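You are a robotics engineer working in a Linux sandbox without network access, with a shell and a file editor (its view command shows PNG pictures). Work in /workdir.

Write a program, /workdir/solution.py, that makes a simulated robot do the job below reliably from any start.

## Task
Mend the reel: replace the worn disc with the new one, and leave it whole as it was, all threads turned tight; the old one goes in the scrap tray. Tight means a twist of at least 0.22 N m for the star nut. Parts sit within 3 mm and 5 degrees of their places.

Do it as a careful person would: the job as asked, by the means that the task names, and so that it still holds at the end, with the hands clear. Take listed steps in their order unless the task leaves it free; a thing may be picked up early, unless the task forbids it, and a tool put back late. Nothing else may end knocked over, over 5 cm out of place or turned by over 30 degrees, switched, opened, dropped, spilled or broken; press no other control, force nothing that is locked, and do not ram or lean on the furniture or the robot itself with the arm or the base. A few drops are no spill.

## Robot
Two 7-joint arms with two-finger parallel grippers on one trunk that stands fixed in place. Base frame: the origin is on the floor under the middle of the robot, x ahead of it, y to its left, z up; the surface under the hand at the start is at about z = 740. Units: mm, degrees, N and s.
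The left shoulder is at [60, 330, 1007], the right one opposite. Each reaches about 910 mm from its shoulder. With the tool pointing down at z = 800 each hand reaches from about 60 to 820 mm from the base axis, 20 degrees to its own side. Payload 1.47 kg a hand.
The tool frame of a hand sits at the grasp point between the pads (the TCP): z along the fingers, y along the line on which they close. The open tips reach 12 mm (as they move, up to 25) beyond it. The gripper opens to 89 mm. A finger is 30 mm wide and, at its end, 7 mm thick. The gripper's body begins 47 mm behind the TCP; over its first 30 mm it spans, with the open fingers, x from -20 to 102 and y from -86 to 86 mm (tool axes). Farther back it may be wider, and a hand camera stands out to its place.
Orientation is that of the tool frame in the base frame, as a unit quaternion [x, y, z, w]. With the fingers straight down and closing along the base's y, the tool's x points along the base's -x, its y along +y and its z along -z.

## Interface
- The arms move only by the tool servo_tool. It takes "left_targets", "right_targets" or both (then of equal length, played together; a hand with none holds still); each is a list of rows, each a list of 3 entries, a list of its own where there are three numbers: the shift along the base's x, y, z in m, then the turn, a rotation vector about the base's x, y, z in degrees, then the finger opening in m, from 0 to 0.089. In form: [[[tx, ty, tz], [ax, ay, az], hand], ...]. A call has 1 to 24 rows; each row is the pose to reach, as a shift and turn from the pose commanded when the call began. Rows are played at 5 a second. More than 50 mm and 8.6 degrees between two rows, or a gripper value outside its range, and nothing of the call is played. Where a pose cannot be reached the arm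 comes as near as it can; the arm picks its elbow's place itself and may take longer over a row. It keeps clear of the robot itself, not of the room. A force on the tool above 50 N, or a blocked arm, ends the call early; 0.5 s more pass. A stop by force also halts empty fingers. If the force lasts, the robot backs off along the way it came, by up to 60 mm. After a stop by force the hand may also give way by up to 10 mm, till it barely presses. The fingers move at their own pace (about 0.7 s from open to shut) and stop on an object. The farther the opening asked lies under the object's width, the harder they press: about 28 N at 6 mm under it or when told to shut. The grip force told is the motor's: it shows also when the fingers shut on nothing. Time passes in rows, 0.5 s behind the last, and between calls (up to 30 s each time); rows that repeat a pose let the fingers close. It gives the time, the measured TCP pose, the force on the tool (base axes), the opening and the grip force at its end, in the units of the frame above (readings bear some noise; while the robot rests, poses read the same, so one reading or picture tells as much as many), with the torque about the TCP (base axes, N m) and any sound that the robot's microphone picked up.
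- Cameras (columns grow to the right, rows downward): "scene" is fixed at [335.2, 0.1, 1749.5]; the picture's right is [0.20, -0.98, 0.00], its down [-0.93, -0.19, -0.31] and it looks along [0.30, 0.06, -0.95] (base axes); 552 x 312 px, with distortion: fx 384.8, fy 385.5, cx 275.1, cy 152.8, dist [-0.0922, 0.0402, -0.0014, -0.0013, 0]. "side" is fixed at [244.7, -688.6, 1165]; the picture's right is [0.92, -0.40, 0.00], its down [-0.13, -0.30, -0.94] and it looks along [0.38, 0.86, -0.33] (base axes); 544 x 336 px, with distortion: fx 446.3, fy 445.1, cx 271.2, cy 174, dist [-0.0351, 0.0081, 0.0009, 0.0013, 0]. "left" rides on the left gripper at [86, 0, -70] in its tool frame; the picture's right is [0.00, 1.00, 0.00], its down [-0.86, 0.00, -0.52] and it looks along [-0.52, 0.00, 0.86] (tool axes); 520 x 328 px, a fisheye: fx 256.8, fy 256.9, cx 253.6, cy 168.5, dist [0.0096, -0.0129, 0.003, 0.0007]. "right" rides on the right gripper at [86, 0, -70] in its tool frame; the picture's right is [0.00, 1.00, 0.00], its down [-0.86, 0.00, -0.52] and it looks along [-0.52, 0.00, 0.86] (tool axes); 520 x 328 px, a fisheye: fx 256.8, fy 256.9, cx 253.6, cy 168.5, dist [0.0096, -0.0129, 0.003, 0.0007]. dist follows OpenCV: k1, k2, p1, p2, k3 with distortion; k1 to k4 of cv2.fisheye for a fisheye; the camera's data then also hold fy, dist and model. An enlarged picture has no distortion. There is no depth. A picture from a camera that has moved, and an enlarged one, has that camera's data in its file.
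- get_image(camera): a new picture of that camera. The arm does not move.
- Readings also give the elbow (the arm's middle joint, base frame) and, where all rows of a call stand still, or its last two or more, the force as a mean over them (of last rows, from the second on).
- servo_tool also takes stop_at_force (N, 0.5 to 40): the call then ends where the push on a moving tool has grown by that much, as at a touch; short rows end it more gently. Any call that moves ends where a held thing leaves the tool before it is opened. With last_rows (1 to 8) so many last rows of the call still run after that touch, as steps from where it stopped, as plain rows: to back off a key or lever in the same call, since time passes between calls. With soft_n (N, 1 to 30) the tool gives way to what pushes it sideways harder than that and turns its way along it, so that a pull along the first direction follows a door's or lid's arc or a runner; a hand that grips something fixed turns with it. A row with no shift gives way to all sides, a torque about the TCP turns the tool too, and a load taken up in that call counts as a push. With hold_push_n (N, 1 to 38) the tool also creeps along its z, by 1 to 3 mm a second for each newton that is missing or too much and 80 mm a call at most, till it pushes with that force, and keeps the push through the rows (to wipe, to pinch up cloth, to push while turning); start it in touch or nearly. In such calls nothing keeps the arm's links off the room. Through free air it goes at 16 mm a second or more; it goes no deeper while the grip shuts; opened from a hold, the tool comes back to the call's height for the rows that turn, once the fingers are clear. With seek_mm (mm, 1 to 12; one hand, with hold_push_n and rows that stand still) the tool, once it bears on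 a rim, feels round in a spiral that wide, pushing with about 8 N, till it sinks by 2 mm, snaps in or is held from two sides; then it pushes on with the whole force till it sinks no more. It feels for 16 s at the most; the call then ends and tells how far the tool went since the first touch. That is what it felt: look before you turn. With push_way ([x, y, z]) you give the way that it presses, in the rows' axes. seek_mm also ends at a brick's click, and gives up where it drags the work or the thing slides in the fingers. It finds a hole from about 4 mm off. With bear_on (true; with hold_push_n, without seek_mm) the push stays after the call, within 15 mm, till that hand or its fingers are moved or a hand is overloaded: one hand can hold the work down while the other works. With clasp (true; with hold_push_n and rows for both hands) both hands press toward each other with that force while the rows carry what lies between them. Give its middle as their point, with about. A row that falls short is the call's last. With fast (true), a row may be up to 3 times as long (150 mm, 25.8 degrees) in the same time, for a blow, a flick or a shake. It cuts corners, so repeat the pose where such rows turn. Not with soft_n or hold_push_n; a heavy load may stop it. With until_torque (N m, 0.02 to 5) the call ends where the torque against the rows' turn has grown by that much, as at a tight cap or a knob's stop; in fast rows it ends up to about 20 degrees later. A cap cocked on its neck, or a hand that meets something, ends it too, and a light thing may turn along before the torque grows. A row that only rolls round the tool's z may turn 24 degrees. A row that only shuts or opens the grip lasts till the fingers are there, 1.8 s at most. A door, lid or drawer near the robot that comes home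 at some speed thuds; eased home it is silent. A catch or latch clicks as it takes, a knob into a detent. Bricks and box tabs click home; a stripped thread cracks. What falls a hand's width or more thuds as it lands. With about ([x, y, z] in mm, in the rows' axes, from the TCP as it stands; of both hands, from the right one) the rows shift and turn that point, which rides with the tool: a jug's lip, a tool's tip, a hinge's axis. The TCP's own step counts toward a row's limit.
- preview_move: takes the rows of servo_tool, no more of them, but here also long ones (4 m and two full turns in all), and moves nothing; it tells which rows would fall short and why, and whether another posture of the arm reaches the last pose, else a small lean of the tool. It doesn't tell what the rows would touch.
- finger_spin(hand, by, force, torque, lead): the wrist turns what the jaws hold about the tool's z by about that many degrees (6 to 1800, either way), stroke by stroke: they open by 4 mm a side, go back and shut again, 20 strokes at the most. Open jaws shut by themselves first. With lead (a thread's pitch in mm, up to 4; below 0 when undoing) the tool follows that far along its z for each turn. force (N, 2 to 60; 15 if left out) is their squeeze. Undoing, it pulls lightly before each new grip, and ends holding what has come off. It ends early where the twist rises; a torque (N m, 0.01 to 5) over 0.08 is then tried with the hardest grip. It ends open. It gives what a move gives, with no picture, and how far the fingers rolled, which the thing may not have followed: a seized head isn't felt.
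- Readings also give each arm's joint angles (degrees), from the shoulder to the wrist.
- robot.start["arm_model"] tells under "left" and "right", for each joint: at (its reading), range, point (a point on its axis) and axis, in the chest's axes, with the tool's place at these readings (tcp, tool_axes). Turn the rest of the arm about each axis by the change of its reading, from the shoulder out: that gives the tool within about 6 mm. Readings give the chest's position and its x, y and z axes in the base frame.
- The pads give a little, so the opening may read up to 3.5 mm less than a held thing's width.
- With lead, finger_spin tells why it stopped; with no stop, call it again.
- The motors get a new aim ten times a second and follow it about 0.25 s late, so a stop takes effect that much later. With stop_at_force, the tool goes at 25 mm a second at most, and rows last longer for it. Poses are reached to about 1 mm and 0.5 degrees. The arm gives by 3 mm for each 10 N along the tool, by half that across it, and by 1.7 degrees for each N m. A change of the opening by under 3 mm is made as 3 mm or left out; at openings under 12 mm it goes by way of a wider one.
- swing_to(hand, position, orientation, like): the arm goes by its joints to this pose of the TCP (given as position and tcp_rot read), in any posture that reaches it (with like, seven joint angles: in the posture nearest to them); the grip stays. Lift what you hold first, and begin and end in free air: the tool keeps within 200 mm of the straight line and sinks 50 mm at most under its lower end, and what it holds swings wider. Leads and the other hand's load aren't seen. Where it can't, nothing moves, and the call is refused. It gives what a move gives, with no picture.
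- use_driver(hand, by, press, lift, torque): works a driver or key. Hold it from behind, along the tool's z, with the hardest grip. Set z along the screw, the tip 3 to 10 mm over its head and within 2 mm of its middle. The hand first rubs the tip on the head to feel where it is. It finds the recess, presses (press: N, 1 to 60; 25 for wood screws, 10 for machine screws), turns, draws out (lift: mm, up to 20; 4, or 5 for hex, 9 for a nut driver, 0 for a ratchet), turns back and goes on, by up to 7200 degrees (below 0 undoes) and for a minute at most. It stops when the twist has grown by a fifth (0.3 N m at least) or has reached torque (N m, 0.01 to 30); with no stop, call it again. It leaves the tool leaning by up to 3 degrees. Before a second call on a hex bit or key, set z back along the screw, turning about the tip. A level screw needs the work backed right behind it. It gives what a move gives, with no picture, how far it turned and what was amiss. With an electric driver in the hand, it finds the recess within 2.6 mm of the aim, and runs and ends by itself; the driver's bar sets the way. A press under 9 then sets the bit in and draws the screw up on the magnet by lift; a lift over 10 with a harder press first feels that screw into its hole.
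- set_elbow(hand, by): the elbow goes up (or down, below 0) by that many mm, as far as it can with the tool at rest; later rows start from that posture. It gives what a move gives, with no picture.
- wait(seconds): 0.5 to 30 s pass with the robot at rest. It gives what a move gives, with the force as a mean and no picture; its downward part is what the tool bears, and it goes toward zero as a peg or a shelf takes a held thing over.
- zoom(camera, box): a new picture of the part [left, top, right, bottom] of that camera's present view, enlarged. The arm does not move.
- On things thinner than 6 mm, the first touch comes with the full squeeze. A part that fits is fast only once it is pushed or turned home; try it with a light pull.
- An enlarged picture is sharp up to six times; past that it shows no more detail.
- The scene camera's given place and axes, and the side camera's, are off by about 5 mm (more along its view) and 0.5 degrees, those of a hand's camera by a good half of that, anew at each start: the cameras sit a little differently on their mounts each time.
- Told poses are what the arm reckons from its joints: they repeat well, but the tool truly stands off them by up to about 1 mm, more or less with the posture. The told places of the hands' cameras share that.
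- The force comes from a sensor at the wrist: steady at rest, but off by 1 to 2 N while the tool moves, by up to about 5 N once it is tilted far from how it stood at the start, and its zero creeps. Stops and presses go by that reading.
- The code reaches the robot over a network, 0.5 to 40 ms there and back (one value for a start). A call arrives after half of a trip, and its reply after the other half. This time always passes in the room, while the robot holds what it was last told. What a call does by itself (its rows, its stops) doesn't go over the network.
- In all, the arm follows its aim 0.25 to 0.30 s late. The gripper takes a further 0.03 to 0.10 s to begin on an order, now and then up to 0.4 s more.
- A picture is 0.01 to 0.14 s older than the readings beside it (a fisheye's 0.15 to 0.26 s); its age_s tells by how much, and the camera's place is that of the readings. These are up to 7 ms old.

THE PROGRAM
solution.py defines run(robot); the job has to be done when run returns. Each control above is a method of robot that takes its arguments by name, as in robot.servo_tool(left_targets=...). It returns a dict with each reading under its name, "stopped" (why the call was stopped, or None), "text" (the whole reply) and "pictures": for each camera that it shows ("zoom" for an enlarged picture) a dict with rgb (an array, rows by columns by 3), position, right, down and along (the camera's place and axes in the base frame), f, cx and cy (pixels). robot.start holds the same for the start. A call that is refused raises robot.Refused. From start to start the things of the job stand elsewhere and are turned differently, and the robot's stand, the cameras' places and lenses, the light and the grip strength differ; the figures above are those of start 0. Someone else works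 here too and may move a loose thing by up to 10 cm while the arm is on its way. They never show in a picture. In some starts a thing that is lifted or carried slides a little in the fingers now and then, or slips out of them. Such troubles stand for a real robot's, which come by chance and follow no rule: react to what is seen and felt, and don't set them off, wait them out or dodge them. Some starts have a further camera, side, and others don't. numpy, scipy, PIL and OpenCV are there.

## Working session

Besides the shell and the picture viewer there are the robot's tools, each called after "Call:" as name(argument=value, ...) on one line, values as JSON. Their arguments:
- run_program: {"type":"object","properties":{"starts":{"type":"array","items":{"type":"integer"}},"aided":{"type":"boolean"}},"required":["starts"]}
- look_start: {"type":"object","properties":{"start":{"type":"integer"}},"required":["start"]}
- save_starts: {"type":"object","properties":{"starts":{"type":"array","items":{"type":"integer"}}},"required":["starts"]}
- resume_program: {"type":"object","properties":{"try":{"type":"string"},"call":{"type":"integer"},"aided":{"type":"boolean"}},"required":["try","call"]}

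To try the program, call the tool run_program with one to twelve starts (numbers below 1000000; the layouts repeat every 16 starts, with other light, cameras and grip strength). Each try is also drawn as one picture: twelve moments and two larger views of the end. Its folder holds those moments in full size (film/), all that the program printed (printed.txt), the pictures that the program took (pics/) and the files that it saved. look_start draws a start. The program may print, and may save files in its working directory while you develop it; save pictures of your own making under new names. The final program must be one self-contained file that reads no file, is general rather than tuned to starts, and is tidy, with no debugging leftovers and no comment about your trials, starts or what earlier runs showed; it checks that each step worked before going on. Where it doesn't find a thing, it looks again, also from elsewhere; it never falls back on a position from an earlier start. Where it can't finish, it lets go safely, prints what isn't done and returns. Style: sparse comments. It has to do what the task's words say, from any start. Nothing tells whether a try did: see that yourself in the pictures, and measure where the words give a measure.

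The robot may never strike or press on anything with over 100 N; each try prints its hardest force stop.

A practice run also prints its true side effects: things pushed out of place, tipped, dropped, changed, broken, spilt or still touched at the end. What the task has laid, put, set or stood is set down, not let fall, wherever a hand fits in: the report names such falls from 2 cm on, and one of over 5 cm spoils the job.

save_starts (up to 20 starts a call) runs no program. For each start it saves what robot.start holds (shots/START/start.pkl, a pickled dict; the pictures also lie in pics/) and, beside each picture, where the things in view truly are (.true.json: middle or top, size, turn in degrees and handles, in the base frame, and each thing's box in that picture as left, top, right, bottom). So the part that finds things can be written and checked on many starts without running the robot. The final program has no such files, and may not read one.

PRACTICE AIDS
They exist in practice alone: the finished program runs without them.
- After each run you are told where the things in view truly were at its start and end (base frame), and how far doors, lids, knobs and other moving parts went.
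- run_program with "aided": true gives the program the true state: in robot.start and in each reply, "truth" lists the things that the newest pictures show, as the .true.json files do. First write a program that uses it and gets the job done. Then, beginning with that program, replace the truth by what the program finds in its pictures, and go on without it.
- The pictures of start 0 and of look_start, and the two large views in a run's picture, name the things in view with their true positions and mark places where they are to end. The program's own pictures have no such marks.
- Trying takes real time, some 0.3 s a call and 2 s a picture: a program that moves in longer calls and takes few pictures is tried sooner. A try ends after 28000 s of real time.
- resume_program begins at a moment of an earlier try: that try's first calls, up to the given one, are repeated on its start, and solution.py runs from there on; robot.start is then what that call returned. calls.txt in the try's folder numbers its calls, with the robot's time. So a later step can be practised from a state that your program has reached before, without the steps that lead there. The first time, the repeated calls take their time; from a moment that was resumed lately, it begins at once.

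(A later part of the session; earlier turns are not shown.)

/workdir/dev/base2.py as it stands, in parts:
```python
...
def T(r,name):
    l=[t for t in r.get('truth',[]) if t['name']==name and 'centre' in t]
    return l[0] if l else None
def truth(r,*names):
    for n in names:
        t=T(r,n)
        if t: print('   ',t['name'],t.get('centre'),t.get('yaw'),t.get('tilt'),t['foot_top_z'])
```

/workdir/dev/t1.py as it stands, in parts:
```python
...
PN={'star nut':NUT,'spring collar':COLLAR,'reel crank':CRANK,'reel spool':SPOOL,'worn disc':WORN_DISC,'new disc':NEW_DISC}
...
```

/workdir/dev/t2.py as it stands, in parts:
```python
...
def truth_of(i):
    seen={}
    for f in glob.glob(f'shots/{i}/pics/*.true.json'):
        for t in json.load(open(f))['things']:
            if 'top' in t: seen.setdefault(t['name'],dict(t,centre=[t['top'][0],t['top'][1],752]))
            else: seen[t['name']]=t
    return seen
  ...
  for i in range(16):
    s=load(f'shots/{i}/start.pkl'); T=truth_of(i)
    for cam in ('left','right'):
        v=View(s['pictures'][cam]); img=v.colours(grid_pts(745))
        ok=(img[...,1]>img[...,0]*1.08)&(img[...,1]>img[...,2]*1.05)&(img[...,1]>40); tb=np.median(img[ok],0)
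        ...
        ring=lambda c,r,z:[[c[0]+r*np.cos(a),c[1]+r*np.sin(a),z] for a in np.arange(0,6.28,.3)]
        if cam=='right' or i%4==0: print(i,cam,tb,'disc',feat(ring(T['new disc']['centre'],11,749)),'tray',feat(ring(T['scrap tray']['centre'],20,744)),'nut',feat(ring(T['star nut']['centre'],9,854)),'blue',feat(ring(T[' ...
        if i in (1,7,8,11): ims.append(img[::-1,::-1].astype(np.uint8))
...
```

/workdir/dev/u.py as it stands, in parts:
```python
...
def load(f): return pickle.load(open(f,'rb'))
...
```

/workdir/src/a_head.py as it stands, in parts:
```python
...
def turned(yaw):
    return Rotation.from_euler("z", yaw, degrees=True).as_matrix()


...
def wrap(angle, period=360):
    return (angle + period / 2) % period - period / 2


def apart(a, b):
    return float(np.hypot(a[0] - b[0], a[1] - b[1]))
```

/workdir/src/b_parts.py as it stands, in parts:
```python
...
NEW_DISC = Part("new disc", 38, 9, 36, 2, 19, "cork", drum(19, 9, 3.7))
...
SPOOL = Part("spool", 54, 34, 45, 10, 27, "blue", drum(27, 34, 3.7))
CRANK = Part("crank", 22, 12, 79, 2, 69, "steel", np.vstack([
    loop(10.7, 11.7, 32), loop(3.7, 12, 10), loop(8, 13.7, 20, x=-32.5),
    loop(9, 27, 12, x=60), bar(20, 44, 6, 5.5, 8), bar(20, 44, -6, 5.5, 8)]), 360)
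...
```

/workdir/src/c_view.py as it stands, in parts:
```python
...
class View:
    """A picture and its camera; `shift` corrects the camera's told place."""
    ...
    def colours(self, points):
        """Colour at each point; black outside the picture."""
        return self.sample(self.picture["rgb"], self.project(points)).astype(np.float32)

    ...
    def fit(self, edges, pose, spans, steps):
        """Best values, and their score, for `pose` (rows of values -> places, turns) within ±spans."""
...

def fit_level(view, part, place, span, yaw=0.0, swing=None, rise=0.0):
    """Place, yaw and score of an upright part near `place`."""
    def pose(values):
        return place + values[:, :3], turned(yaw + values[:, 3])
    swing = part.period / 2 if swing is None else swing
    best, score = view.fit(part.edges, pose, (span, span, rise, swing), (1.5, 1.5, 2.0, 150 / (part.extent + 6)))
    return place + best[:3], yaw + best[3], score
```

View /workdir/v.png

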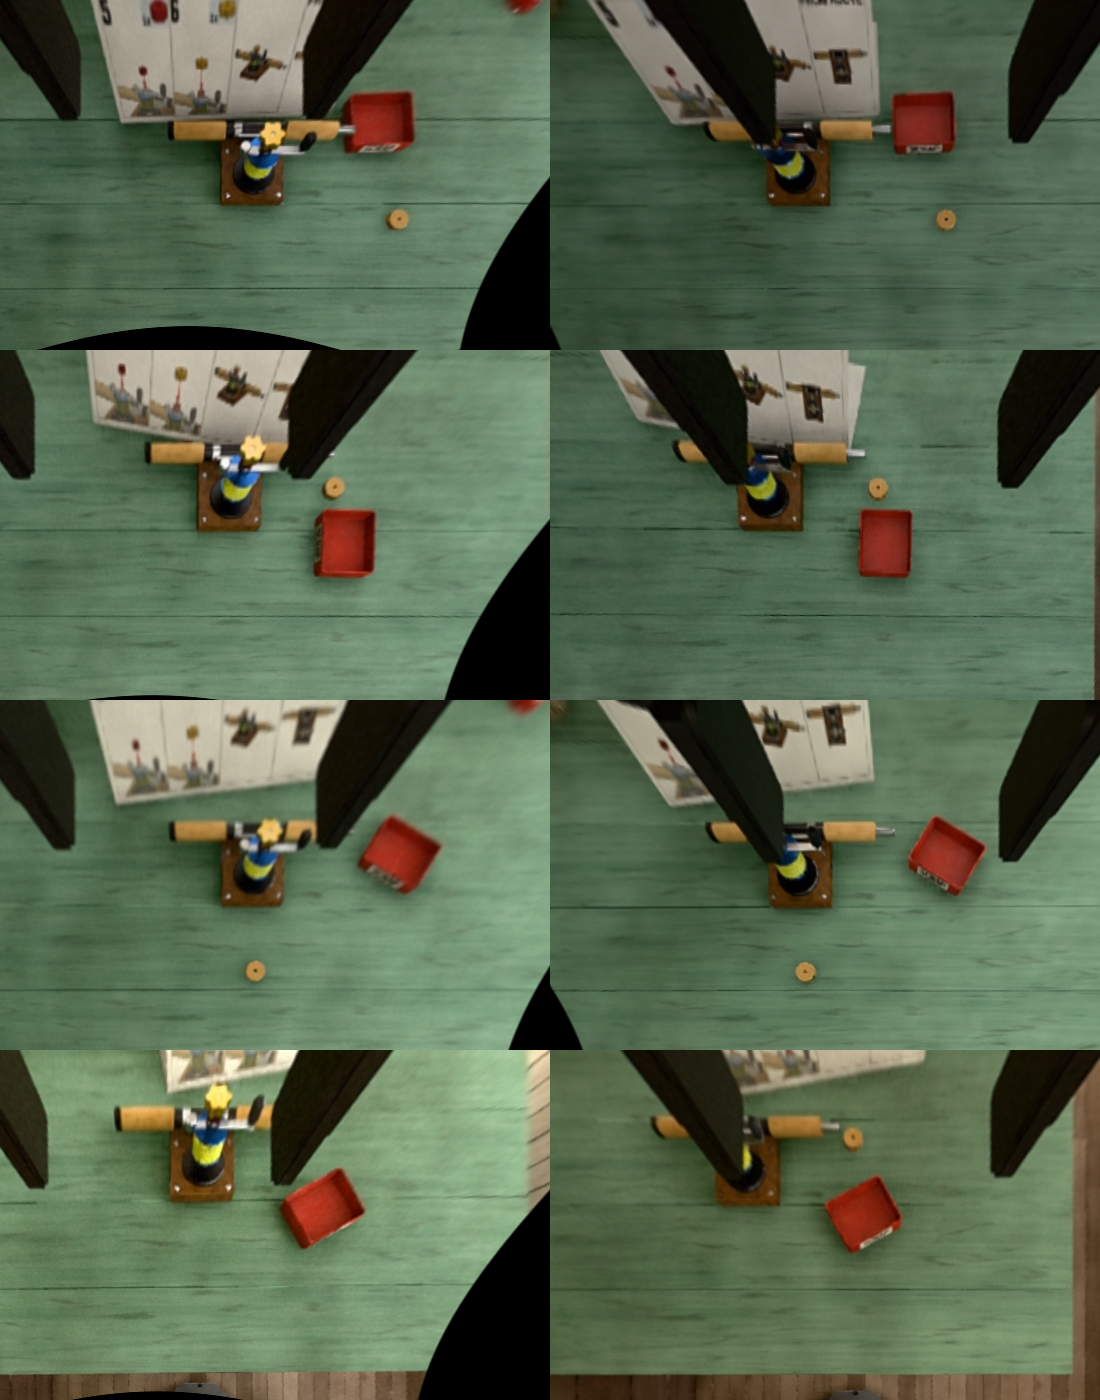

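```bash
cd /workdir; python3 - <<'EOF'
s=open('src/c_view.py').read()
i=s.index('def fit_level')
s=s[:i]+'''def fit_level(view, part, place, span, yaw=0.0, swing=None, depth=0.0):
    """Place, yaw and score of an upright part near `place`; `depth` frees its height."""
    sight = (view.origin - place) / (view.origin - place)[2]

    def pose(values):
        return place + values[:, :3] @ [[1, 0, 0], [0, 1, 0], sight], turned(yaw + values[:, 3])
    swing = part.period / 2 if swing is None else swing
    best, score = view.fit(part.edges, pose, (span, span, depth, swing),
                           (1.5, 1.5, 5.0, 130 / (part.extent + 3)))
    return pose(best[None])[0][0], yaw + best[3], score


def fit_on_axis(view, part, seat, rise, yaw=0.0, swing=None):
    """Height over its seat, yaw and score of a part on the spindle."""
    def pose(values):
        return seat + np.outer(values[:, 0] + rise / 2, UP) + np.outer(values[:, 1], across), turned(yaw + values[:, 2])
    across = view.axes[0] * [1, 1, 0]
    swing = part.period / 2 if swing is None else swing
    best, score = view.fit(part.edges, pose, (rise / 2 + 3, 1.5, swing), (2.0, 1.5, 130 / (part.extent + 3)))
    return best[0] + rise / 2, yaw + best[2], score


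def fit_held(view, part, place, yaw, closing):
    """Place, tilt about the closing line, yaw and score of a part between the pads."""
    face = place + part.height * UP
    sight = (view.origin - face) / np.linalg.norm(view.origin - face)
    across = np.cross(closing, sight)

    def pose(values):
        turns = Rotation.from_rotvec(np.outer(values[:, 2], closing), degrees=True).as_matrix()
        places = face + values[:, [0, 1, 4]] @ [across, sight, closing] - part.height * turns[:, :, 2]
        return places, turns @ turned(yaw + values[:, 3])
    swing = 4 if part is CRANK else 0
    best, score = view.fit(part.edges, pose, (9, 8, 20, swing, 0.5), (1.2, 4.0, 4.0, 2.0, 1.0))
    return pose(best[None])[0][0], best[2], yaw + best[3], score


class Chart:
    """A picture laid flat on a level plane, its colours reckoned against the green of the bench."""

    CELL = 2.0
    XY = np.stack(np.meshgrid(np.arange(200, 1000, CELL), np.arange(-620, 620, CELL), indexing="ij"), -1)

    def __init__(self, view, z):
        rgb = view.colours(np.dstack([self.XY, np.full(self.XY.shape[:2], z)]))
        red, green, blue = np.moveaxis(rgb, -1, 0)
        greenish = (green > 1.08 * red) & (green > 1.03 * blue) & (green > 40)
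        bench = np.median(rgb[greenish], axis=0) if greenish.sum() > 500 else np.array([90, 120, 90])
        ratio = np.log((rgb + 8) / (bench + 8))
        warm, cool = ratio[..., 0] - ratio[..., 1], ratio[..., 2] - ratio[..., 1]
        light = np.log((rgb.sum(-1) + 1) / bench.sum())
        bare = (abs(warm) < 0.13) & (abs(cool) < 0.2) & (light > -1.1)
        self.bare = cv2.medianBlur(bare.astype(np.uint8), 5) > 0
        self.masks = {
            "cork": (warm > 0.33) & (warm < 0.8) & (cool < -0.12) & (light > -0.4),
            "brown": (warm > 0.25) & (warm < 1.0) & (cool < 0.05) & (light < -0.45) & (light > -2),
            "gold": (warm > 0.25) & (warm < 0.9) & ((cool < -0.3) | (light > 0.3) & (cool < 0.05)),
            "red": (warm > 0.75) & (cool > -0.8),
            "blue": (cool > 0.45) & (warm < 0),
            "yellow": (warm > 0.03) & (warm < 0.33) & (cool < -0.45) & (light > -0.6),
            "black": (light < -0.75) & (abs(warm - 0.2) < 0.3) & (abs(cool - 0.15) < 0.35) & (rgb.sum(-1) > 0),
            "paper": (warm > 0.13) & (warm < 0.45) & (cool > -0.05) & (cool < 0.4) & (light > 0.15),
            "thing": ~bare & (rgb.sum(-1) > 0),
        }

    @classmethod
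    def share(cls, mask, outer, inner=-1):
        """For each cell, the share of the ring around it that the mask covers."""
        steps = np.arange(-(outer // cls.CELL), outer // cls.CELL + 1) * cls.CELL
        radius = np.hypot(*np.meshgrid(steps, steps))
        ring = ((radius <= outer) & (radius > inner)).astype(np.float32)
        return cv2.filter2D(mask.astype(np.float32), -1, ring / ring.sum())

    @classmethod
    def distance(cls, point):
        return np.linalg.norm(cls.XY - np.asarray(point)[:2], axis=-1)

    @classmethod
    def at(cls, layer, points):
        cells = np.rint((np.asarray(points)[..., :2] - cls.XY[0, 0]) / cls.CELL).astype(int)
        cells = np.clip(cells, 0, np.array(layer.shape) - 1)
        return layer[cells[..., 0], cells[..., 1]]

    @classmethod
    def peaks(cls, score, least, count=4):
        found = []
        while len(found) < count and score.max() > least:
            point = cls.XY[np.unravel_index(np.argmax(score), score.shape)]
            found.append((point, float(score.max())))
            score = np.where(cls.distance(point) < 30, 0, score)
        return found

    def spots(self, part):
        """Likely places of a part, each with a score and a yaw."""
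        mask = self.masks[part.colour]
        if part is SPOOL:
            mask = mask | self.masks["yellow"]
        radius = 9 if part is CRANK else part.width / 2
        around = self.share(mask, radius + 20, radius + 10)
        score = (self.share(mask, radius) - around - self.share(self.masks["paper"], 60)
                 - 0.25 * self.share(~self.bare, radius + 20, radius + 10))
        spots = [(point, value, 0.0) for point, value in self.peaks(score, 0.3)]
        return [self.hub_from_knob(*spot[:2]) for spot in spots] if part is CRANK else spots

    def hub_from_knob(self, knob, score):
        yaws = np.arange(0, 360, 3.0)
        ways = turned(yaws)[:, :2, 0]
        line = knob - ways[:, None] * np.arange(15, 100, 3.0)[:, None]
        cover = self.at(self.share(self.masks["thing"], 6), line).mean(1)
        best = np.argmax(cover)
        return knob - 60 * ways[best], score * cover[best], yaws[best]

    def reels(self):
        """Likely places of the whole reel: the spool's blue beside its yellow line."""
        blue, yellow = (self.share(self.masks[colour], 32) for colour in ("blue", "yellow"))
        return self.peaks(np.sqrt(np.maximum(blue * yellow, 0)) - 0.3 * self.share(self.masks["paper"], 50), 0.04)

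    def trays(self):
        """Middle and heading of the long side of each red patch of the tray's size."""
        red = cv2.morphologyEx(self.masks["red"].astype(np.uint8), cv2.MORPH_OPEN, np.ones((5, 5), np.uint8))
        found = []
        for outline in cv2.findContours(red, cv2.RETR_EXTERNAL, cv2.CHAIN_APPROX_SIMPLE)[0]:
            points = self.XY[outline[:, 0, 1], outline[:, 0, 0]].astype(np.float32)
            middle, (a, b), angle = cv2.minAreaRect(points)
            misfit = abs(max(a, b) - TRAY_SIZE[0]) + abs(min(a, b) - TRAY_SIZE[1])
            if misfit < 35 and cv2.contourArea(points) > 0.7 * a * b:
                found.append((misfit, np.array(middle), angle if a > b else angle + 90))
        return [tray[1:] for tray in sorted(found, key=lambda tray: tray[0])]


'''
open('src/c_view.py','w').write(s)
s=open('src/b_parts.py').read()
s=s.replace('69, "steel"','69, "black"').rstrip('\n')+'''

TRAY_SIZE = (120, 100)
TRAY_FLOOR = 4
SPINDLE_TOP = 112.6     # over the bench
NUT_TRAVEL = 6.3        # along the thread
PITCH = 1.0


'''
open('src/b_parts.py','w').write(s)
EOF
cat > dev/t3.py <<'EOF'
from t2 import *
np.set_printoptions(precision=1,suppress=True,linewidth=200)
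for i in range(16):
    s=load(f'shots/{i}/start.pkl'); T=truth_of(i); out=[]
    for cam in ('left','right','scene'):
        t=time.time(); v=View(s['pictures'][cam])
        d=[(round(apart(p,T['new disc']['centre'])),round(q,2)) for p,q,_ in Chart(v,746).spots(NEW_DISC)]
        r=[(round(apart(p,T['star nut']['centre'])),round(q,2)) for p,q in Chart(v,808).reels()[:2]]
        y=[(round(apart(p,T['scrap tray']['centre'])),round(wrap(a-T['scrap tray']['yaw'],180))) for p,a in Chart(v,756).trays()]
        out.append(f'{cam[0]} D{d} R{r} T{y}'.replace(', ',',').replace('0.','.'))
    print(i,' | '.join(out))
print(time.time()-t)
for f in sorted(glob.glob('runs/006_start14/z*held*pkl')+glob.glob('runs/008*/z*held*pkl')+glob.glob('runs/010*/z*held*pkl')):
    d=load(f); name=f.split('held_')[1][:-4]; part=PN[name]; R=Rotation.from_quat(d['q'])
    v=View(d['pic'],R.apply([2.3,-0.7,1.5]))
    P=d['p']-[0,0,24+part.hold-(2 if part is SPOOL else 0)]
    t=time.time(); pl,tilt,yaw,sc=fit_held(v,part,P,-90,R.apply([0,1,0]))
    tr=[x for x in d['truth'] if x['name']==name][0]
    print(f[5:],pl-P,round(tilt,1),round(yaw,1),round(sc,2),round(time.time()-t,2),tr['tilt'],tr['foot_top_z'][0]-P[2])
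EOF
python3 dev/t3.py
```

```text
0 l D[(2,.97),(89,.68),(309,.66),(256,.57)] R[(16,.23),(34,.11)] T[(3,-2)] | r D[(2,.98),(98,.84),(346,.79)] R[(10,.3),(32,.16)] T[(5,-1)] | s D[(4,.93),(314,.66),(111,.59),(78,.58)] R[(4,.09),(34,.07)] T[(3,0)]
1 l D[(2,.97),(226,.68),(462,.5),(407,.5)] R[(20,.21),(20,.14)] T[(1,1)] | r D[(2,.98),(482,.54),(454,.4),(245,.4)] R[(21,.27),(28,.14)] T[(3,1)] | s D[(4,.88),(227,.51),(308,.5),(264,.41)] R[(6,.08),(35,.06)] T[(2,1)]
2 l D[(108,.81),(2,.77),(192,.75),(317,.65)] R[(14,.26),(31,.13)] T[(5,0)] | r D[(5,.97),(330,.71),(98,.68),(131,.62)] R[(20,.19),(38,.08)] T[(6,0)] | s D[(16,.95),(320,.62),(98,.6),(127,.58)] R[(10,.12),(23,.11)] T[(14,0)]
3 l D[(5,.95),(202,.65),(311,.46),(270,.4)] R[(18,.27),(20,.13)] T[(8,3)] | r D[(1,.98),(336,.59),(198,.51),(204,.38)] R[] T[(4,0)] | s D[(9,.99),(189,.67),(351,.54),(207,.52)] R[(6,.26),(30,.15)] T[(8,0)]
4 l D[(3,.96),(304,.8),(268,.74),(359,.68)] R[(20,.28),(37,.13)] T[(4,0)] | r D[(2,.99),(366,.66),(266,.65),(268,.61)] R[] T[(2,1)] | s D[(12,.89),(328,.59),(239,.59),(236,.57)] R[] T[(11,0)]
5 l D[(3,.99),(93,.81),(129,.76),(265,.69)] R[(20,.27),(32,.14)] T[(4,-1)] | r D[(1,.95),(289,.7),(90,.67),(103,.64)] R[(14,.26),(41,.16)] T[(3,0)] | s D[(8,.87),(88,.63),(90,.54),(119,.53)] R[(13,.15),(33,.08)] T[(6,0)]
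6 l D[(3,.98),(228,.75),(277,.71),(378,.71)] R[(22,.25),(26,.12)] T[(5,0)] | r D[(4,.97),(394,.72),(229,.68),(249,.62)] R[(26,.26),(22,.17)] T[(5,-1)] | s D[(13,.94),(387,.63),(229,.59),(340,.52)] R[(13,.05),(18,.04)] T[(15,-1)]
7 l D[(11,.93),(344,.54),(282,.46),(315,.3)] R[(23,.27),(18,.15)] T[(13,0)] | r D[(1,.98),(384,.78),(108,.34),(164,.34)] R[(19,.3),(29,.15)] T[(4,0)] | s D[(13,.93),(358,.59),(216,.54),(307,.47)] R[(28,.05),(21,.04)] T[(11,2)]
8 l D[(3,.97),(310,.7),(279,.67),(290,.59)] R[(24,.23),(21,.14)] T[(5,-2)] | r D[(6,.96),(317,.75),(303,.7),(283,.66)] R[(30,.22),(26,.13)] T[(7,0)] | s D[(10,.88),(309,.59),(295,.58),(279,.58)] R[(27,.05),(7,.04)] T[(10,-1)]
9 l D[(2,.98),(284,.68),(209,.65),(232,.62)] R[(24,.19),(21,.12)] T[(4,0)] | r D[(2,.99),(299,.67),(224,.57),(272,.56)] R[(10,.28),(40,.18)] T[(1,1)] | s D[(11,.94),(282,.61),(219,.59),(207,.58)] R[] T[(11,0)]
10 l D[(1,.98),(235,.69),(463,.61),(329,.49)] R[(16,.23),(34,.11)] T[(1,0)] | r D[(3,.99),(472,.69),(240,.67),(422,.56)] R[(14,.25),(33,.15)] T[(5,0)] | s D[(20,.92),(567,.56),(631,.5),(598,.5)] R[(51,.06),(60,.06)] T[]
11 l D[(348,.65),(284,.54),(83,.47),(318,.38)] R[(4,.33),(30,.13)] T[(17,1)] | r D[(1,.96),(368,.8),(86,.65),(151,.63)] R[] T[(1,-2)] | s D[(13,.98),(407,.63),(349,.58),(121,.56)] R[(11,.2),(30,.12)] T[]
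12 l D[(3,.98),(228,.68),(200,.6),(189,.57)] R[(26,.25),(18,.14)] T[(10,0)] | r D[(1,1.0),(247,.71),(231,.69),(203,.65)] R[(30,.3),(3,.21)] T[(3,0)] | s D[(9,.91),(240,.66),(225,.64),(201,.57)] R[(22,.15),(12,.1)] T[(17,-1)]
13 l D[(6,.95),(324,.66),(281,.6),(221,.55)] R[(16,.24),(16,.14)] T[(9,-1)] | r D[(5,.95),(200,.67),(342,.67),(210,.6)] R[(24,.29),(26,.15)] T[(3,0)] | s D[(5,.98),(327,.64),(192,.6),(195,.58)] R[(29,.04),(2,.04)] T[(7,1)]
14 l D[(4,.96),(114,.68),(192,.66),(273,.52)] R[(14,.22),(32,.12)] T[(5,-1)] | r D[(2,.97),(118,.66),(343,.61),(155,.6)] R[(15,.26),(40,.12)] T[(1,-1)] | s D[(6,.96),(93,.6),(124,.55),(163,.52)] R[(8,.06),(38,.05)] T[(7,-1)]
15 l D[(3,.97),(191,.77),(318,.64),(265,.59)] R[(24,.27),(20,.14)] T[(6,0)] | r D[(3,1.0),(340,.66),(134,.62),(162,.61)] R[(16,.24),(36,.14)] T[(2,0)] | s D[(11,1.0),(109,.64),(310,.64),(130,.54)] R[] T[(10,0)]
0.1862959861755371
006_start14/z006_held_star nut.pkl [ 1.2  0.4 -3.9] 0.0 -90.0 0.81 0.16 0 -0.2999999999999545
006_start14/z010_held_spring collar.pkl [ 1.2 -0.9 -2.4] 3.2 -90.0 0.75 0.18 0 -0.39999999999997726
006_start14/z014_held_reel crank.pkl [ 1.4  0.7 -3.9] -1.0 -89.8 0.55 0.29 3 -3.8999999999999773
006_start14/z018_held_reel spool.pkl [ 1.   0.6 -3.2] 0.4 -90.0 0.77 0.16 0 0.10000000000002274
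006_start14/z022_held_worn disc.pkl [ 1.5 -0.3 -6.2] -1.0 -90.0 0.79 0.14 0 -3.6000000000000227
008_start14/z002_held_worn disc.pkl [ 1.   0.5 -1.8] -2.0 -90.0 0.7 0.16 0 1.3999999999999773
008_start14/z005_held_reel spool.pkl [ 1.2 -0.7 -2.7] -1.0 -90.0 0.76 0.16 0 0.5
008_start14/z008_held_reel crank.pkl [ 1.   2.1 -2.6] 0.6 -89.2 0.55 0.25 1 -0.8999999999999773
008_start14/z011_held_spring collar.pkl [ 1.5  0.  -3.2] -1.8 -90.0 0.71 0.14 0 0.10000000000002274
008_start14/z014_held_star nut.pkl [ 0.9  0.  -3.2] 0.0 -90.0 0.77 0.16 1 0.6000000000000227
010_start14/z003_held_new disc.pkl [ 1.   0.6 -3.4] -2.2 -90.0 0.71 0.16 0 0.39999999999997726
010_start14/z004_held_new disc.pkl [0.9 0.7 3.1] -3.0 -90.0 0.69 0.14 1 6.600000000000023
```

```bash
cd /workdir; ls; ls src dev runs; cat src/a_head.py src/b_parts.py
```

```text
dev
m0.png
m1.png
pics
runs
shots
solution.py
src
start0
v.png
v2.png
dev:
base.py
base2.py
geo.py
mont.py
pm.py
t1.py
t2.py
t3.py
u.py

runs:
002_start0
003_start0
004_start0
005_start0
005_start11
006_start0
006_start14
006_start7
007_start14
008_start14
009_start0
009_start1
009_start2
010_start14

src:
a_head.py
b_parts.py
c_view.py
"""Mend the fishing reel: strip its spindle, scrap the worn disc, rebuild it with the new one.

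Millimetres, degrees and newtons in the base frame. A part's frame has its origin in the
middle of its underside and z along its bore.
"""
import itertools
from dataclasses import dataclass

import cv2
import numpy as np
from scipy.spatial.transform import Rotation

UP = np.array([0.0, 0.0, 1.0])


def turned(yaw):
    return Rotation.from_euler("z", yaw, degrees=True).as_matrix()


def heading(vector):
    return float(np.degrees(np.arctan2(vector[1], vector[0])))


def wrap(angle, period=360):
    return (angle + period / 2) % period - period / 2


def apart(a, b):
    return float(np.hypot(a[0] - b[0], a[1] - b[1]))


# ---------------------------------------------------------------- the parts

def loop(radius, z, count, x=0.0, lobes=0.0, faces=0):
    """Edge samples (point, tangent, outward side) of a level ring or six-lobed star.

    With `faces`, a sample shows only where the wall beside it faces the camera."""
    angle = np.linspace(0, 2 * np.pi, count, endpoint=False) + 0.01
    r = radius + lobes * np.cos(6 * angle)
    out = np.stack([np.cos(angle), np.sin(angle), 0 * angle], 1)
    tangent = r[:, None] * np.cross(UP, out) - (6 * lobes * np.sin(6 * angle))[:, None] * out
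    tangent /= np.linalg.norm(tangent, axis=1, keepdims=True)
    return np.stack([r[:, None] * out + [x, 0, z], tangent, faces * out], 1)


def bar(x0, x1, y, z, count):
    return np.array([[[x, y, z], [1, 0, 0], [0, 0, 0]] for x in np.linspace(x0, x1, count)])


def drum(radius, height, bore):
    return np.vstack([loop(radius - 0.3, height - 0.3, 48), loop(bore, height, 14),
                      loop(radius - 0.2, 0.7, 32, faces=1)])


@dataclass(frozen=True, eq=False)
class Part:
    name: str
    width: float        # between the pads
    height: float       # of its top face
    seat: float         # of its underside over the bench, when it is in the reel
    hold: float         # of the fingertips over its underside
    extent: float       # radius that takes in all of it
    colour: str
    edges: np.ndarray
    period: float = 0   # of its outline in yaw; 0 if it is round


NEW_DISC = Part("new disc", 38, 9, 36, 2, 19, "cork", drum(19, 9, 3.7))
WORN_DISC = Part("worn disc", 38, 9, 36, 2, 19, "brown", drum(19, 9, 3.7))
SPOOL = Part("spool", 54, 34, 45, 10, 27, "blue", drum(27, 34, 3.7))
CRANK = Part("crank", 22, 12, 79, 2, 69, "black", np.vstack([
    loop(10.7, 11.7, 32), loop(3.7, 12, 10), loop(8, 13.7, 20, x=-32.5),
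    loop(9, 27, 12, x=60), bar(20, 44, 6, 5.5, 8), bar(20, 44, -6, 5.5, 8)]), 360)
COLLAR = Part("collar", 22, 10, 91, 2, 11, "red", drum(11, 10, 3.7))
NUT = Part("star nut", 33, 13, 101, 2.5, 19, "gold", np.vstack([
    loop(16, 13, 72, lobes=2.5), loop(3.3, 13, 12)]), 60)

TRAY_SIZE = (120, 100)
TRAY_FLOOR = 4
SPINDLE_TOP = 112.6     # over the bench
NUT_TRAVEL = 6.3        # along the thread
PITCH = 1.0
```

```bash
cd /workdir; cat src/c_view.py
```

```text
# ---------------------------------------------------------------- pictures

class View:
    """A picture and its camera; `shift` corrects the camera's told place."""

    def __init__(self, picture, shift=0.0):
        self.picture = picture
        self.origin = np.asarray(picture["position"], float) + shift
        self.axes = np.array([picture["right"], picture["down"], picture["along"]], float)
        self.fields = {}

    def project(self, points):
        pic = self.picture
        x, y, z = np.moveaxis((np.asarray(points, float) - self.origin) @ self.axes.T, -1, 0)
        k = pic.get("dist")
        if pic.get("model") == "fisheye":
            r = np.hypot(x, y) + 1e-9
            t = np.arctan2(r, z)
            scale = t * np.polyval([k[3], k[2], k[1], k[0], 1], t * t) / r
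            x, y = x * scale, y * scale
        else:
            x, y = x / np.maximum(z, 1e-3), y / np.maximum(z, 1e-3)
            if k is not None:
                r2 = np.minimum(x * x + y * y, 1.5)
                scale = np.polyval([k[4], k[1], k[0], 1], r2)
                x, y = (x * scale + 2 * k[2] * x * y + k[3] * (r2 + 2 * x * x),
                        y * scale + 2 * k[3] * x * y + k[2] * (r2 + 2 * y * y))
        return np.stack([pic["f"] * x + pic["cx"], pic.get("fy", pic["f"]) * y + pic["cy"]], -1)

    def scale(self, point):
        """Pixels a millimetre there."""
        return self.picture["f"] / np.linalg.norm(point - self.origin)

    def sample(self, image, pixels):
        grid = pixels.reshape(-1, pixels.shape[-2], 2).astype(np.float32)
        rows = [cv2.remap(image, grid[i:i + 30000], None, cv2.INTER_LINEAR)
                for i in range(0, len(grid), 30000)]
        return np.concatenate(rows).reshape(*pixels.shape[:-1], -1)

    def colours(self, points):
        """Colour at each point; black outside the picture."""
        return self.sample(self.picture["rgb"], self.project(points)).astype(np.float32)

    def field(self, blur):
        """Thinned edges as doubled-angle vectors, spread by `blur` pixels."""
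        if not self.fields:
            image = np.sqrt(self.picture["rgb"].astype(np.float32) + 6)
            image = cv2.GaussianBlur(image, (0, 0), 1.4)
            gx, gy = (cv2.Sobel(image, cv2.CV_32F, *d) for d in ((1, 0), (0, 1)))
            doubled = np.stack([(gx * gx - gy * gy).sum(2), 2 * (gx * gy).sum(2)], -1)
            power = np.linalg.norm(doubled, axis=2) + 1e-9
            strength = np.sqrt(power)
            angle = np.arctan2(doubled[..., 1], doubled[..., 0]) / 2
            floor = max(0.5, 2 * float(np.median(strength)))
            thin = cv2.Canny(*((100 * strength * f(angle)).astype(np.int16) for f in (np.cos, np.sin)),
                             80 * floor, 100 * floor, L2gradient=True) > 0
            self.fields[0] = doubled * (thin * strength / (strength + floor) / power)[..., None]
        blur = round(max(blur, 1.0), 1)
        if blur not in self.fields:
            spread = cv2.GaussianBlur(self.fields[0], (0, 0), blur) * (2.5 * blur)
            size = np.linalg.norm(spread, axis=2, keepdims=True) + 1e-9
            self.fields[blur] = (spread * np.tanh(1.5 * size) / size).astype(np.float32)
        return self.fields[blur]

    def match(self, edges, places, turns, blur):
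        """How well the edges, put at each of these poses, lie on the picture's edges (0 to 1)."""
        point, tangent, side = (edges[:, i] @ turns.transpose(0, 2, 1) for i in range(3))
        point = point + places[:, None]
        sight = self.origin - point
        shown = (side * sight).sum(-1) >= 0.35 * np.linalg.norm(side, axis=-1) * np.linalg.norm(sight, axis=-1)
        pixels = self.project(point)
        du, dv = np.moveaxis(self.project(point + 0.1 * tangent) - pixels, -1, 0)
        found = self.sample(self.field(blur * self.scale(places[0])), pixels)
        agree = (found[..., 0] * (dv * dv - du * du) - found[..., 1] * 2 * du * dv) / (du * du + dv * dv + 1e-12)
        return (agree * shown).sum(1) / shown.sum(1)

    def fit(self, edges, pose, spans, steps):
        """Best values, and their score, for `pose` (rows of values -> places, turns) within ±spans."""
        steps = np.where(np.array(spans) > 0, steps, 0.0)
        axes = [np.arange(-(span // step), span // step + 1) * step if span else [0.0]
                for span, step in zip(spans, steps)]
        values = np.array(list(itertools.product(*axes)))
        scores = np.concatenate([self.match(edges[::2], *pose(values[i:i + 3000]), 1.0)
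                                 for i in range(0, len(values), 3000)])
        around = np.unique(np.array(list(itertools.product((-1, 0, 1), repeat=len(steps)))) * steps, axis=0)
        results = []
        for _ in range(4):
            best = values[np.argmax(scores)]
            scores[(np.abs(values - best) <= 1.5 * steps).all(1)] = -1
            for size, blur in ((0.5, 0.6), (0.25, 0.35), (0.1, 0.3)):
                for _ in range(6):
                    near = best + size * around
                    fine = self.match(edges, *pose(near), blur)
                    best, before = near[np.argmax(fine)], best
                    if np.allclose(best, before):
                        break
            results.append((float(fine.max()), best))
        score, best = max(results, key=lambda result: result[0])
        return best, score


def fit_level(view, part, place, span, yaw=0.0, swing=None, depth=0.0):
    """Place, yaw and score of an upright part near `place`; `depth` frees its height."""
    sight = (view.origin - place) / (view.origin - place)[2]

    def pose(values):
        return place + values[:, :3] @ [[1, 0, 0], [0, 1, 0], sight], turned(yaw + values[:, 3])
    swing = part.period / 2 if swing is None else swing
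    best, score = view.fit(part.edges, pose, (span, span, depth, swing),
                           (1.5, 1.5, 5.0, 130 / (part.extent + 3)))
    return pose(best[None])[0][0], yaw + best[3], score


def fit_on_axis(view, part, seat, rise, yaw=0.0, swing=None):
    """Height over its seat, yaw and score of a part on the spindle."""
    def pose(values):
        return seat + np.outer(values[:, 0] + rise / 2, UP) + np.outer(values[:, 1], across), turned(yaw + values[:, 2])
    across = view.axes[0] * [1, 1, 0]
    swing = part.period / 2 if swing is None else swing
    best, score = view.fit(part.edges, pose, (rise / 2 + 3, 1.5, swing), (2.0, 1.5, 130 / (part.extent + 3)))
    return best[0] + rise / 2, yaw + best[2], score


def fit_held(view, part, place, yaw, closing):
    """Place, tilt about the closing line, yaw and score of a part between the pads."""
    face = place + part.height * UP
    sight = (view.origin - face) / np.linalg.norm(view.origin - face)
    across = np.cross(closing, sight)

    def pose(values):
        turns = Rotation.from_rotvec(np.outer(values[:, 2], closing), degrees=True).as_matrix()
        places = face + values[:, [0, 1, 4]] @ [across, sight, closing] - part.height * turns[:, :, 2]
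        return places, turns @ turned(yaw + values[:, 3])
    swing = 4 if part is CRANK else 0
    best, score = view.fit(part.edges, pose, (9, 8, 20, swing, 0.5), (1.2, 4.0, 4.0, 2.0, 1.0))
    return pose(best[None])[0][0], best[2], yaw + best[3], score


class Chart:
    """A picture laid flat on a level plane, its colours reckoned against the green of the bench."""

    CELL = 2.0
    XY = np.stack(np.meshgrid(np.arange(200, 1000, CELL), np.arange(-620, 620, CELL), indexing="ij"), -1)

    def __init__(self, view, z):
        rgb = view.colours(np.dstack([self.XY, np.full(self.XY.shape[:2], z)]))
        red, green, blue = np.moveaxis(rgb, -1, 0)
        greenish = (green > 1.08 * red) & (green > 1.03 * blue) & (green > 40)
        bench = np.median(rgb[greenish], axis=0) if greenish.sum() > 500 else np.array([90, 120, 90])
        ratio = np.log((rgb + 8) / (bench + 8))
        warm, cool = ratio[..., 0] - ratio[..., 1], ratio[..., 2] - ratio[..., 1]
        light = np.log((rgb.sum(-1) + 1) / bench.sum())
        bare = (abs(warm) < 0.13) & (abs(cool) < 0.2) & (light > -1.1)
        self.bare = cv2.medianBlur(bare.astype(np.uint8), 5) > 0
        self.masks = {
            "cork": (warm > 0.33) & (warm < 0.8) & (cool < -0.12) & (light > -0.4),
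            "brown": (warm > 0.25) & (warm < 1.0) & (cool < 0.05) & (light < -0.45) & (light > -2),
            "gold": (warm > 0.25) & (warm < 0.9) & ((cool < -0.3) | (light > 0.3) & (cool < 0.05)),
            "red": (warm > 0.75) & (cool > -0.8),
            "blue": (cool > 0.45) & (warm < 0),
            "yellow": (warm > 0.03) & (warm < 0.33) & (cool < -0.45) & (light > -0.6),
            "black": (light < -0.75) & (abs(warm - 0.2) < 0.3) & (abs(cool - 0.15) < 0.35) & (rgb.sum(-1) > 0),
            "paper": (warm > 0.13) & (warm < 0.45) & (cool > -0.05) & (cool < 0.4) & (light > 0.15),
            "thing": ~bare & (rgb.sum(-1) > 0),
        }

    @classmethod
    def share(cls, mask, outer, inner=-1):
        """For each cell, the share of the ring around it that the mask covers."""
        steps = np.arange(-(outer // cls.CELL), outer // cls.CELL + 1) * cls.CELL
        radius = np.hypot(*np.meshgrid(steps, steps))
        ring = ((radius <= outer) & (radius > inner)).astype(np.float32)
        return cv2.filter2D(mask.astype(np.float32), -1, ring / ring.sum())

    @classmethod
    def distance(cls, point):
        return np.linalg.norm(cls.XY - np.asarray(point)[:2], axis=-1)

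    @classmethod
    def at(cls, layer, points):
        cells = np.rint((np.asarray(points)[..., :2] - cls.XY[0, 0]) / cls.CELL).astype(int)
        cells = np.clip(cells, 0, np.array(layer.shape) - 1)
        return layer[cells[..., 0], cells[..., 1]]

    @classmethod
    def peaks(cls, score, least, count=4):
        found = []
        while len(found) < count and score.max() > least:
            point = cls.XY[np.unravel_index(np.argmax(score), score.shape)]
            found.append((point, float(score.max())))
            score = np.where(cls.distance(point) < 30, 0, score)
        return found

    def spots(self, part):
        """Likely places of a part, each with a score and a yaw."""
        mask = self.masks[part.colour]
        if part is SPOOL:
            mask = mask | self.masks["yellow"]
        radius = 9 if part is CRANK else part.width / 2
        around = self.share(mask, radius + 20, radius + 10)
        score = (self.share(mask, radius) - around - self.share(self.masks["paper"], 60)
                 - 0.25 * self.share(~self.bare, radius + 20, radius + 10))
        spots = [(point, value, 0.0) for point, value in self.peaks(score, 0.3)]
        return [self.hub_from_knob(*spot[:2]) for spot in spots] if part is CRANK else spots

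    def hub_from_knob(self, knob, score):
        yaws = np.arange(0, 360, 3.0)
        ways = turned(yaws)[:, :2, 0]
        line = knob - ways[:, None] * np.arange(15, 100, 3.0)[:, None]
        cover = self.at(self.share(self.masks["thing"], 6), line).mean(1)
        best = np.argmax(cover)
        return knob - 60 * ways[best], score * cover[best], yaws[best]

    def reels(self):
        """Likely places of the whole reel: the spool's blue beside its yellow line."""
        blue, yellow = (self.share(self.masks[colour], 32) for colour in ("blue", "yellow"))
        return self.peaks(np.sqrt(np.maximum(blue * yellow, 0)) - 0.3 * self.share(self.masks["paper"], 50), 0.04)

    def trays(self):
        """Middle and heading of the long side of each red patch of the tray's size."""
        red = cv2.morphologyEx(self.masks["red"].astype(np.uint8), cv2.MORPH_OPEN, np.ones((5, 5), np.uint8))
        found = []
        for outline in cv2.findContours(red, cv2.RETR_EXTERNAL, cv2.CHAIN_APPROX_SIMPLE)[0]:
            points = self.XY[outline[:, 0, 1], outline[:, 0, 0]].astype(np.float32)
            middle, (a, b), angle = cv2.minAreaRect(points)
            misfit = abs(max(a, b) - TRAY_SIZE[0]) + abs(min(a, b) - TRAY_SIZE[1])
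            if misfit < 35 and cv2.contourArea(points) > 0.7 * a * b:
                found.append((misfit, np.array(middle), angle if a > b else angle + 90))
        return [tray[1:] for tray in sorted(found, key=lambda tray: tray[0])]
```

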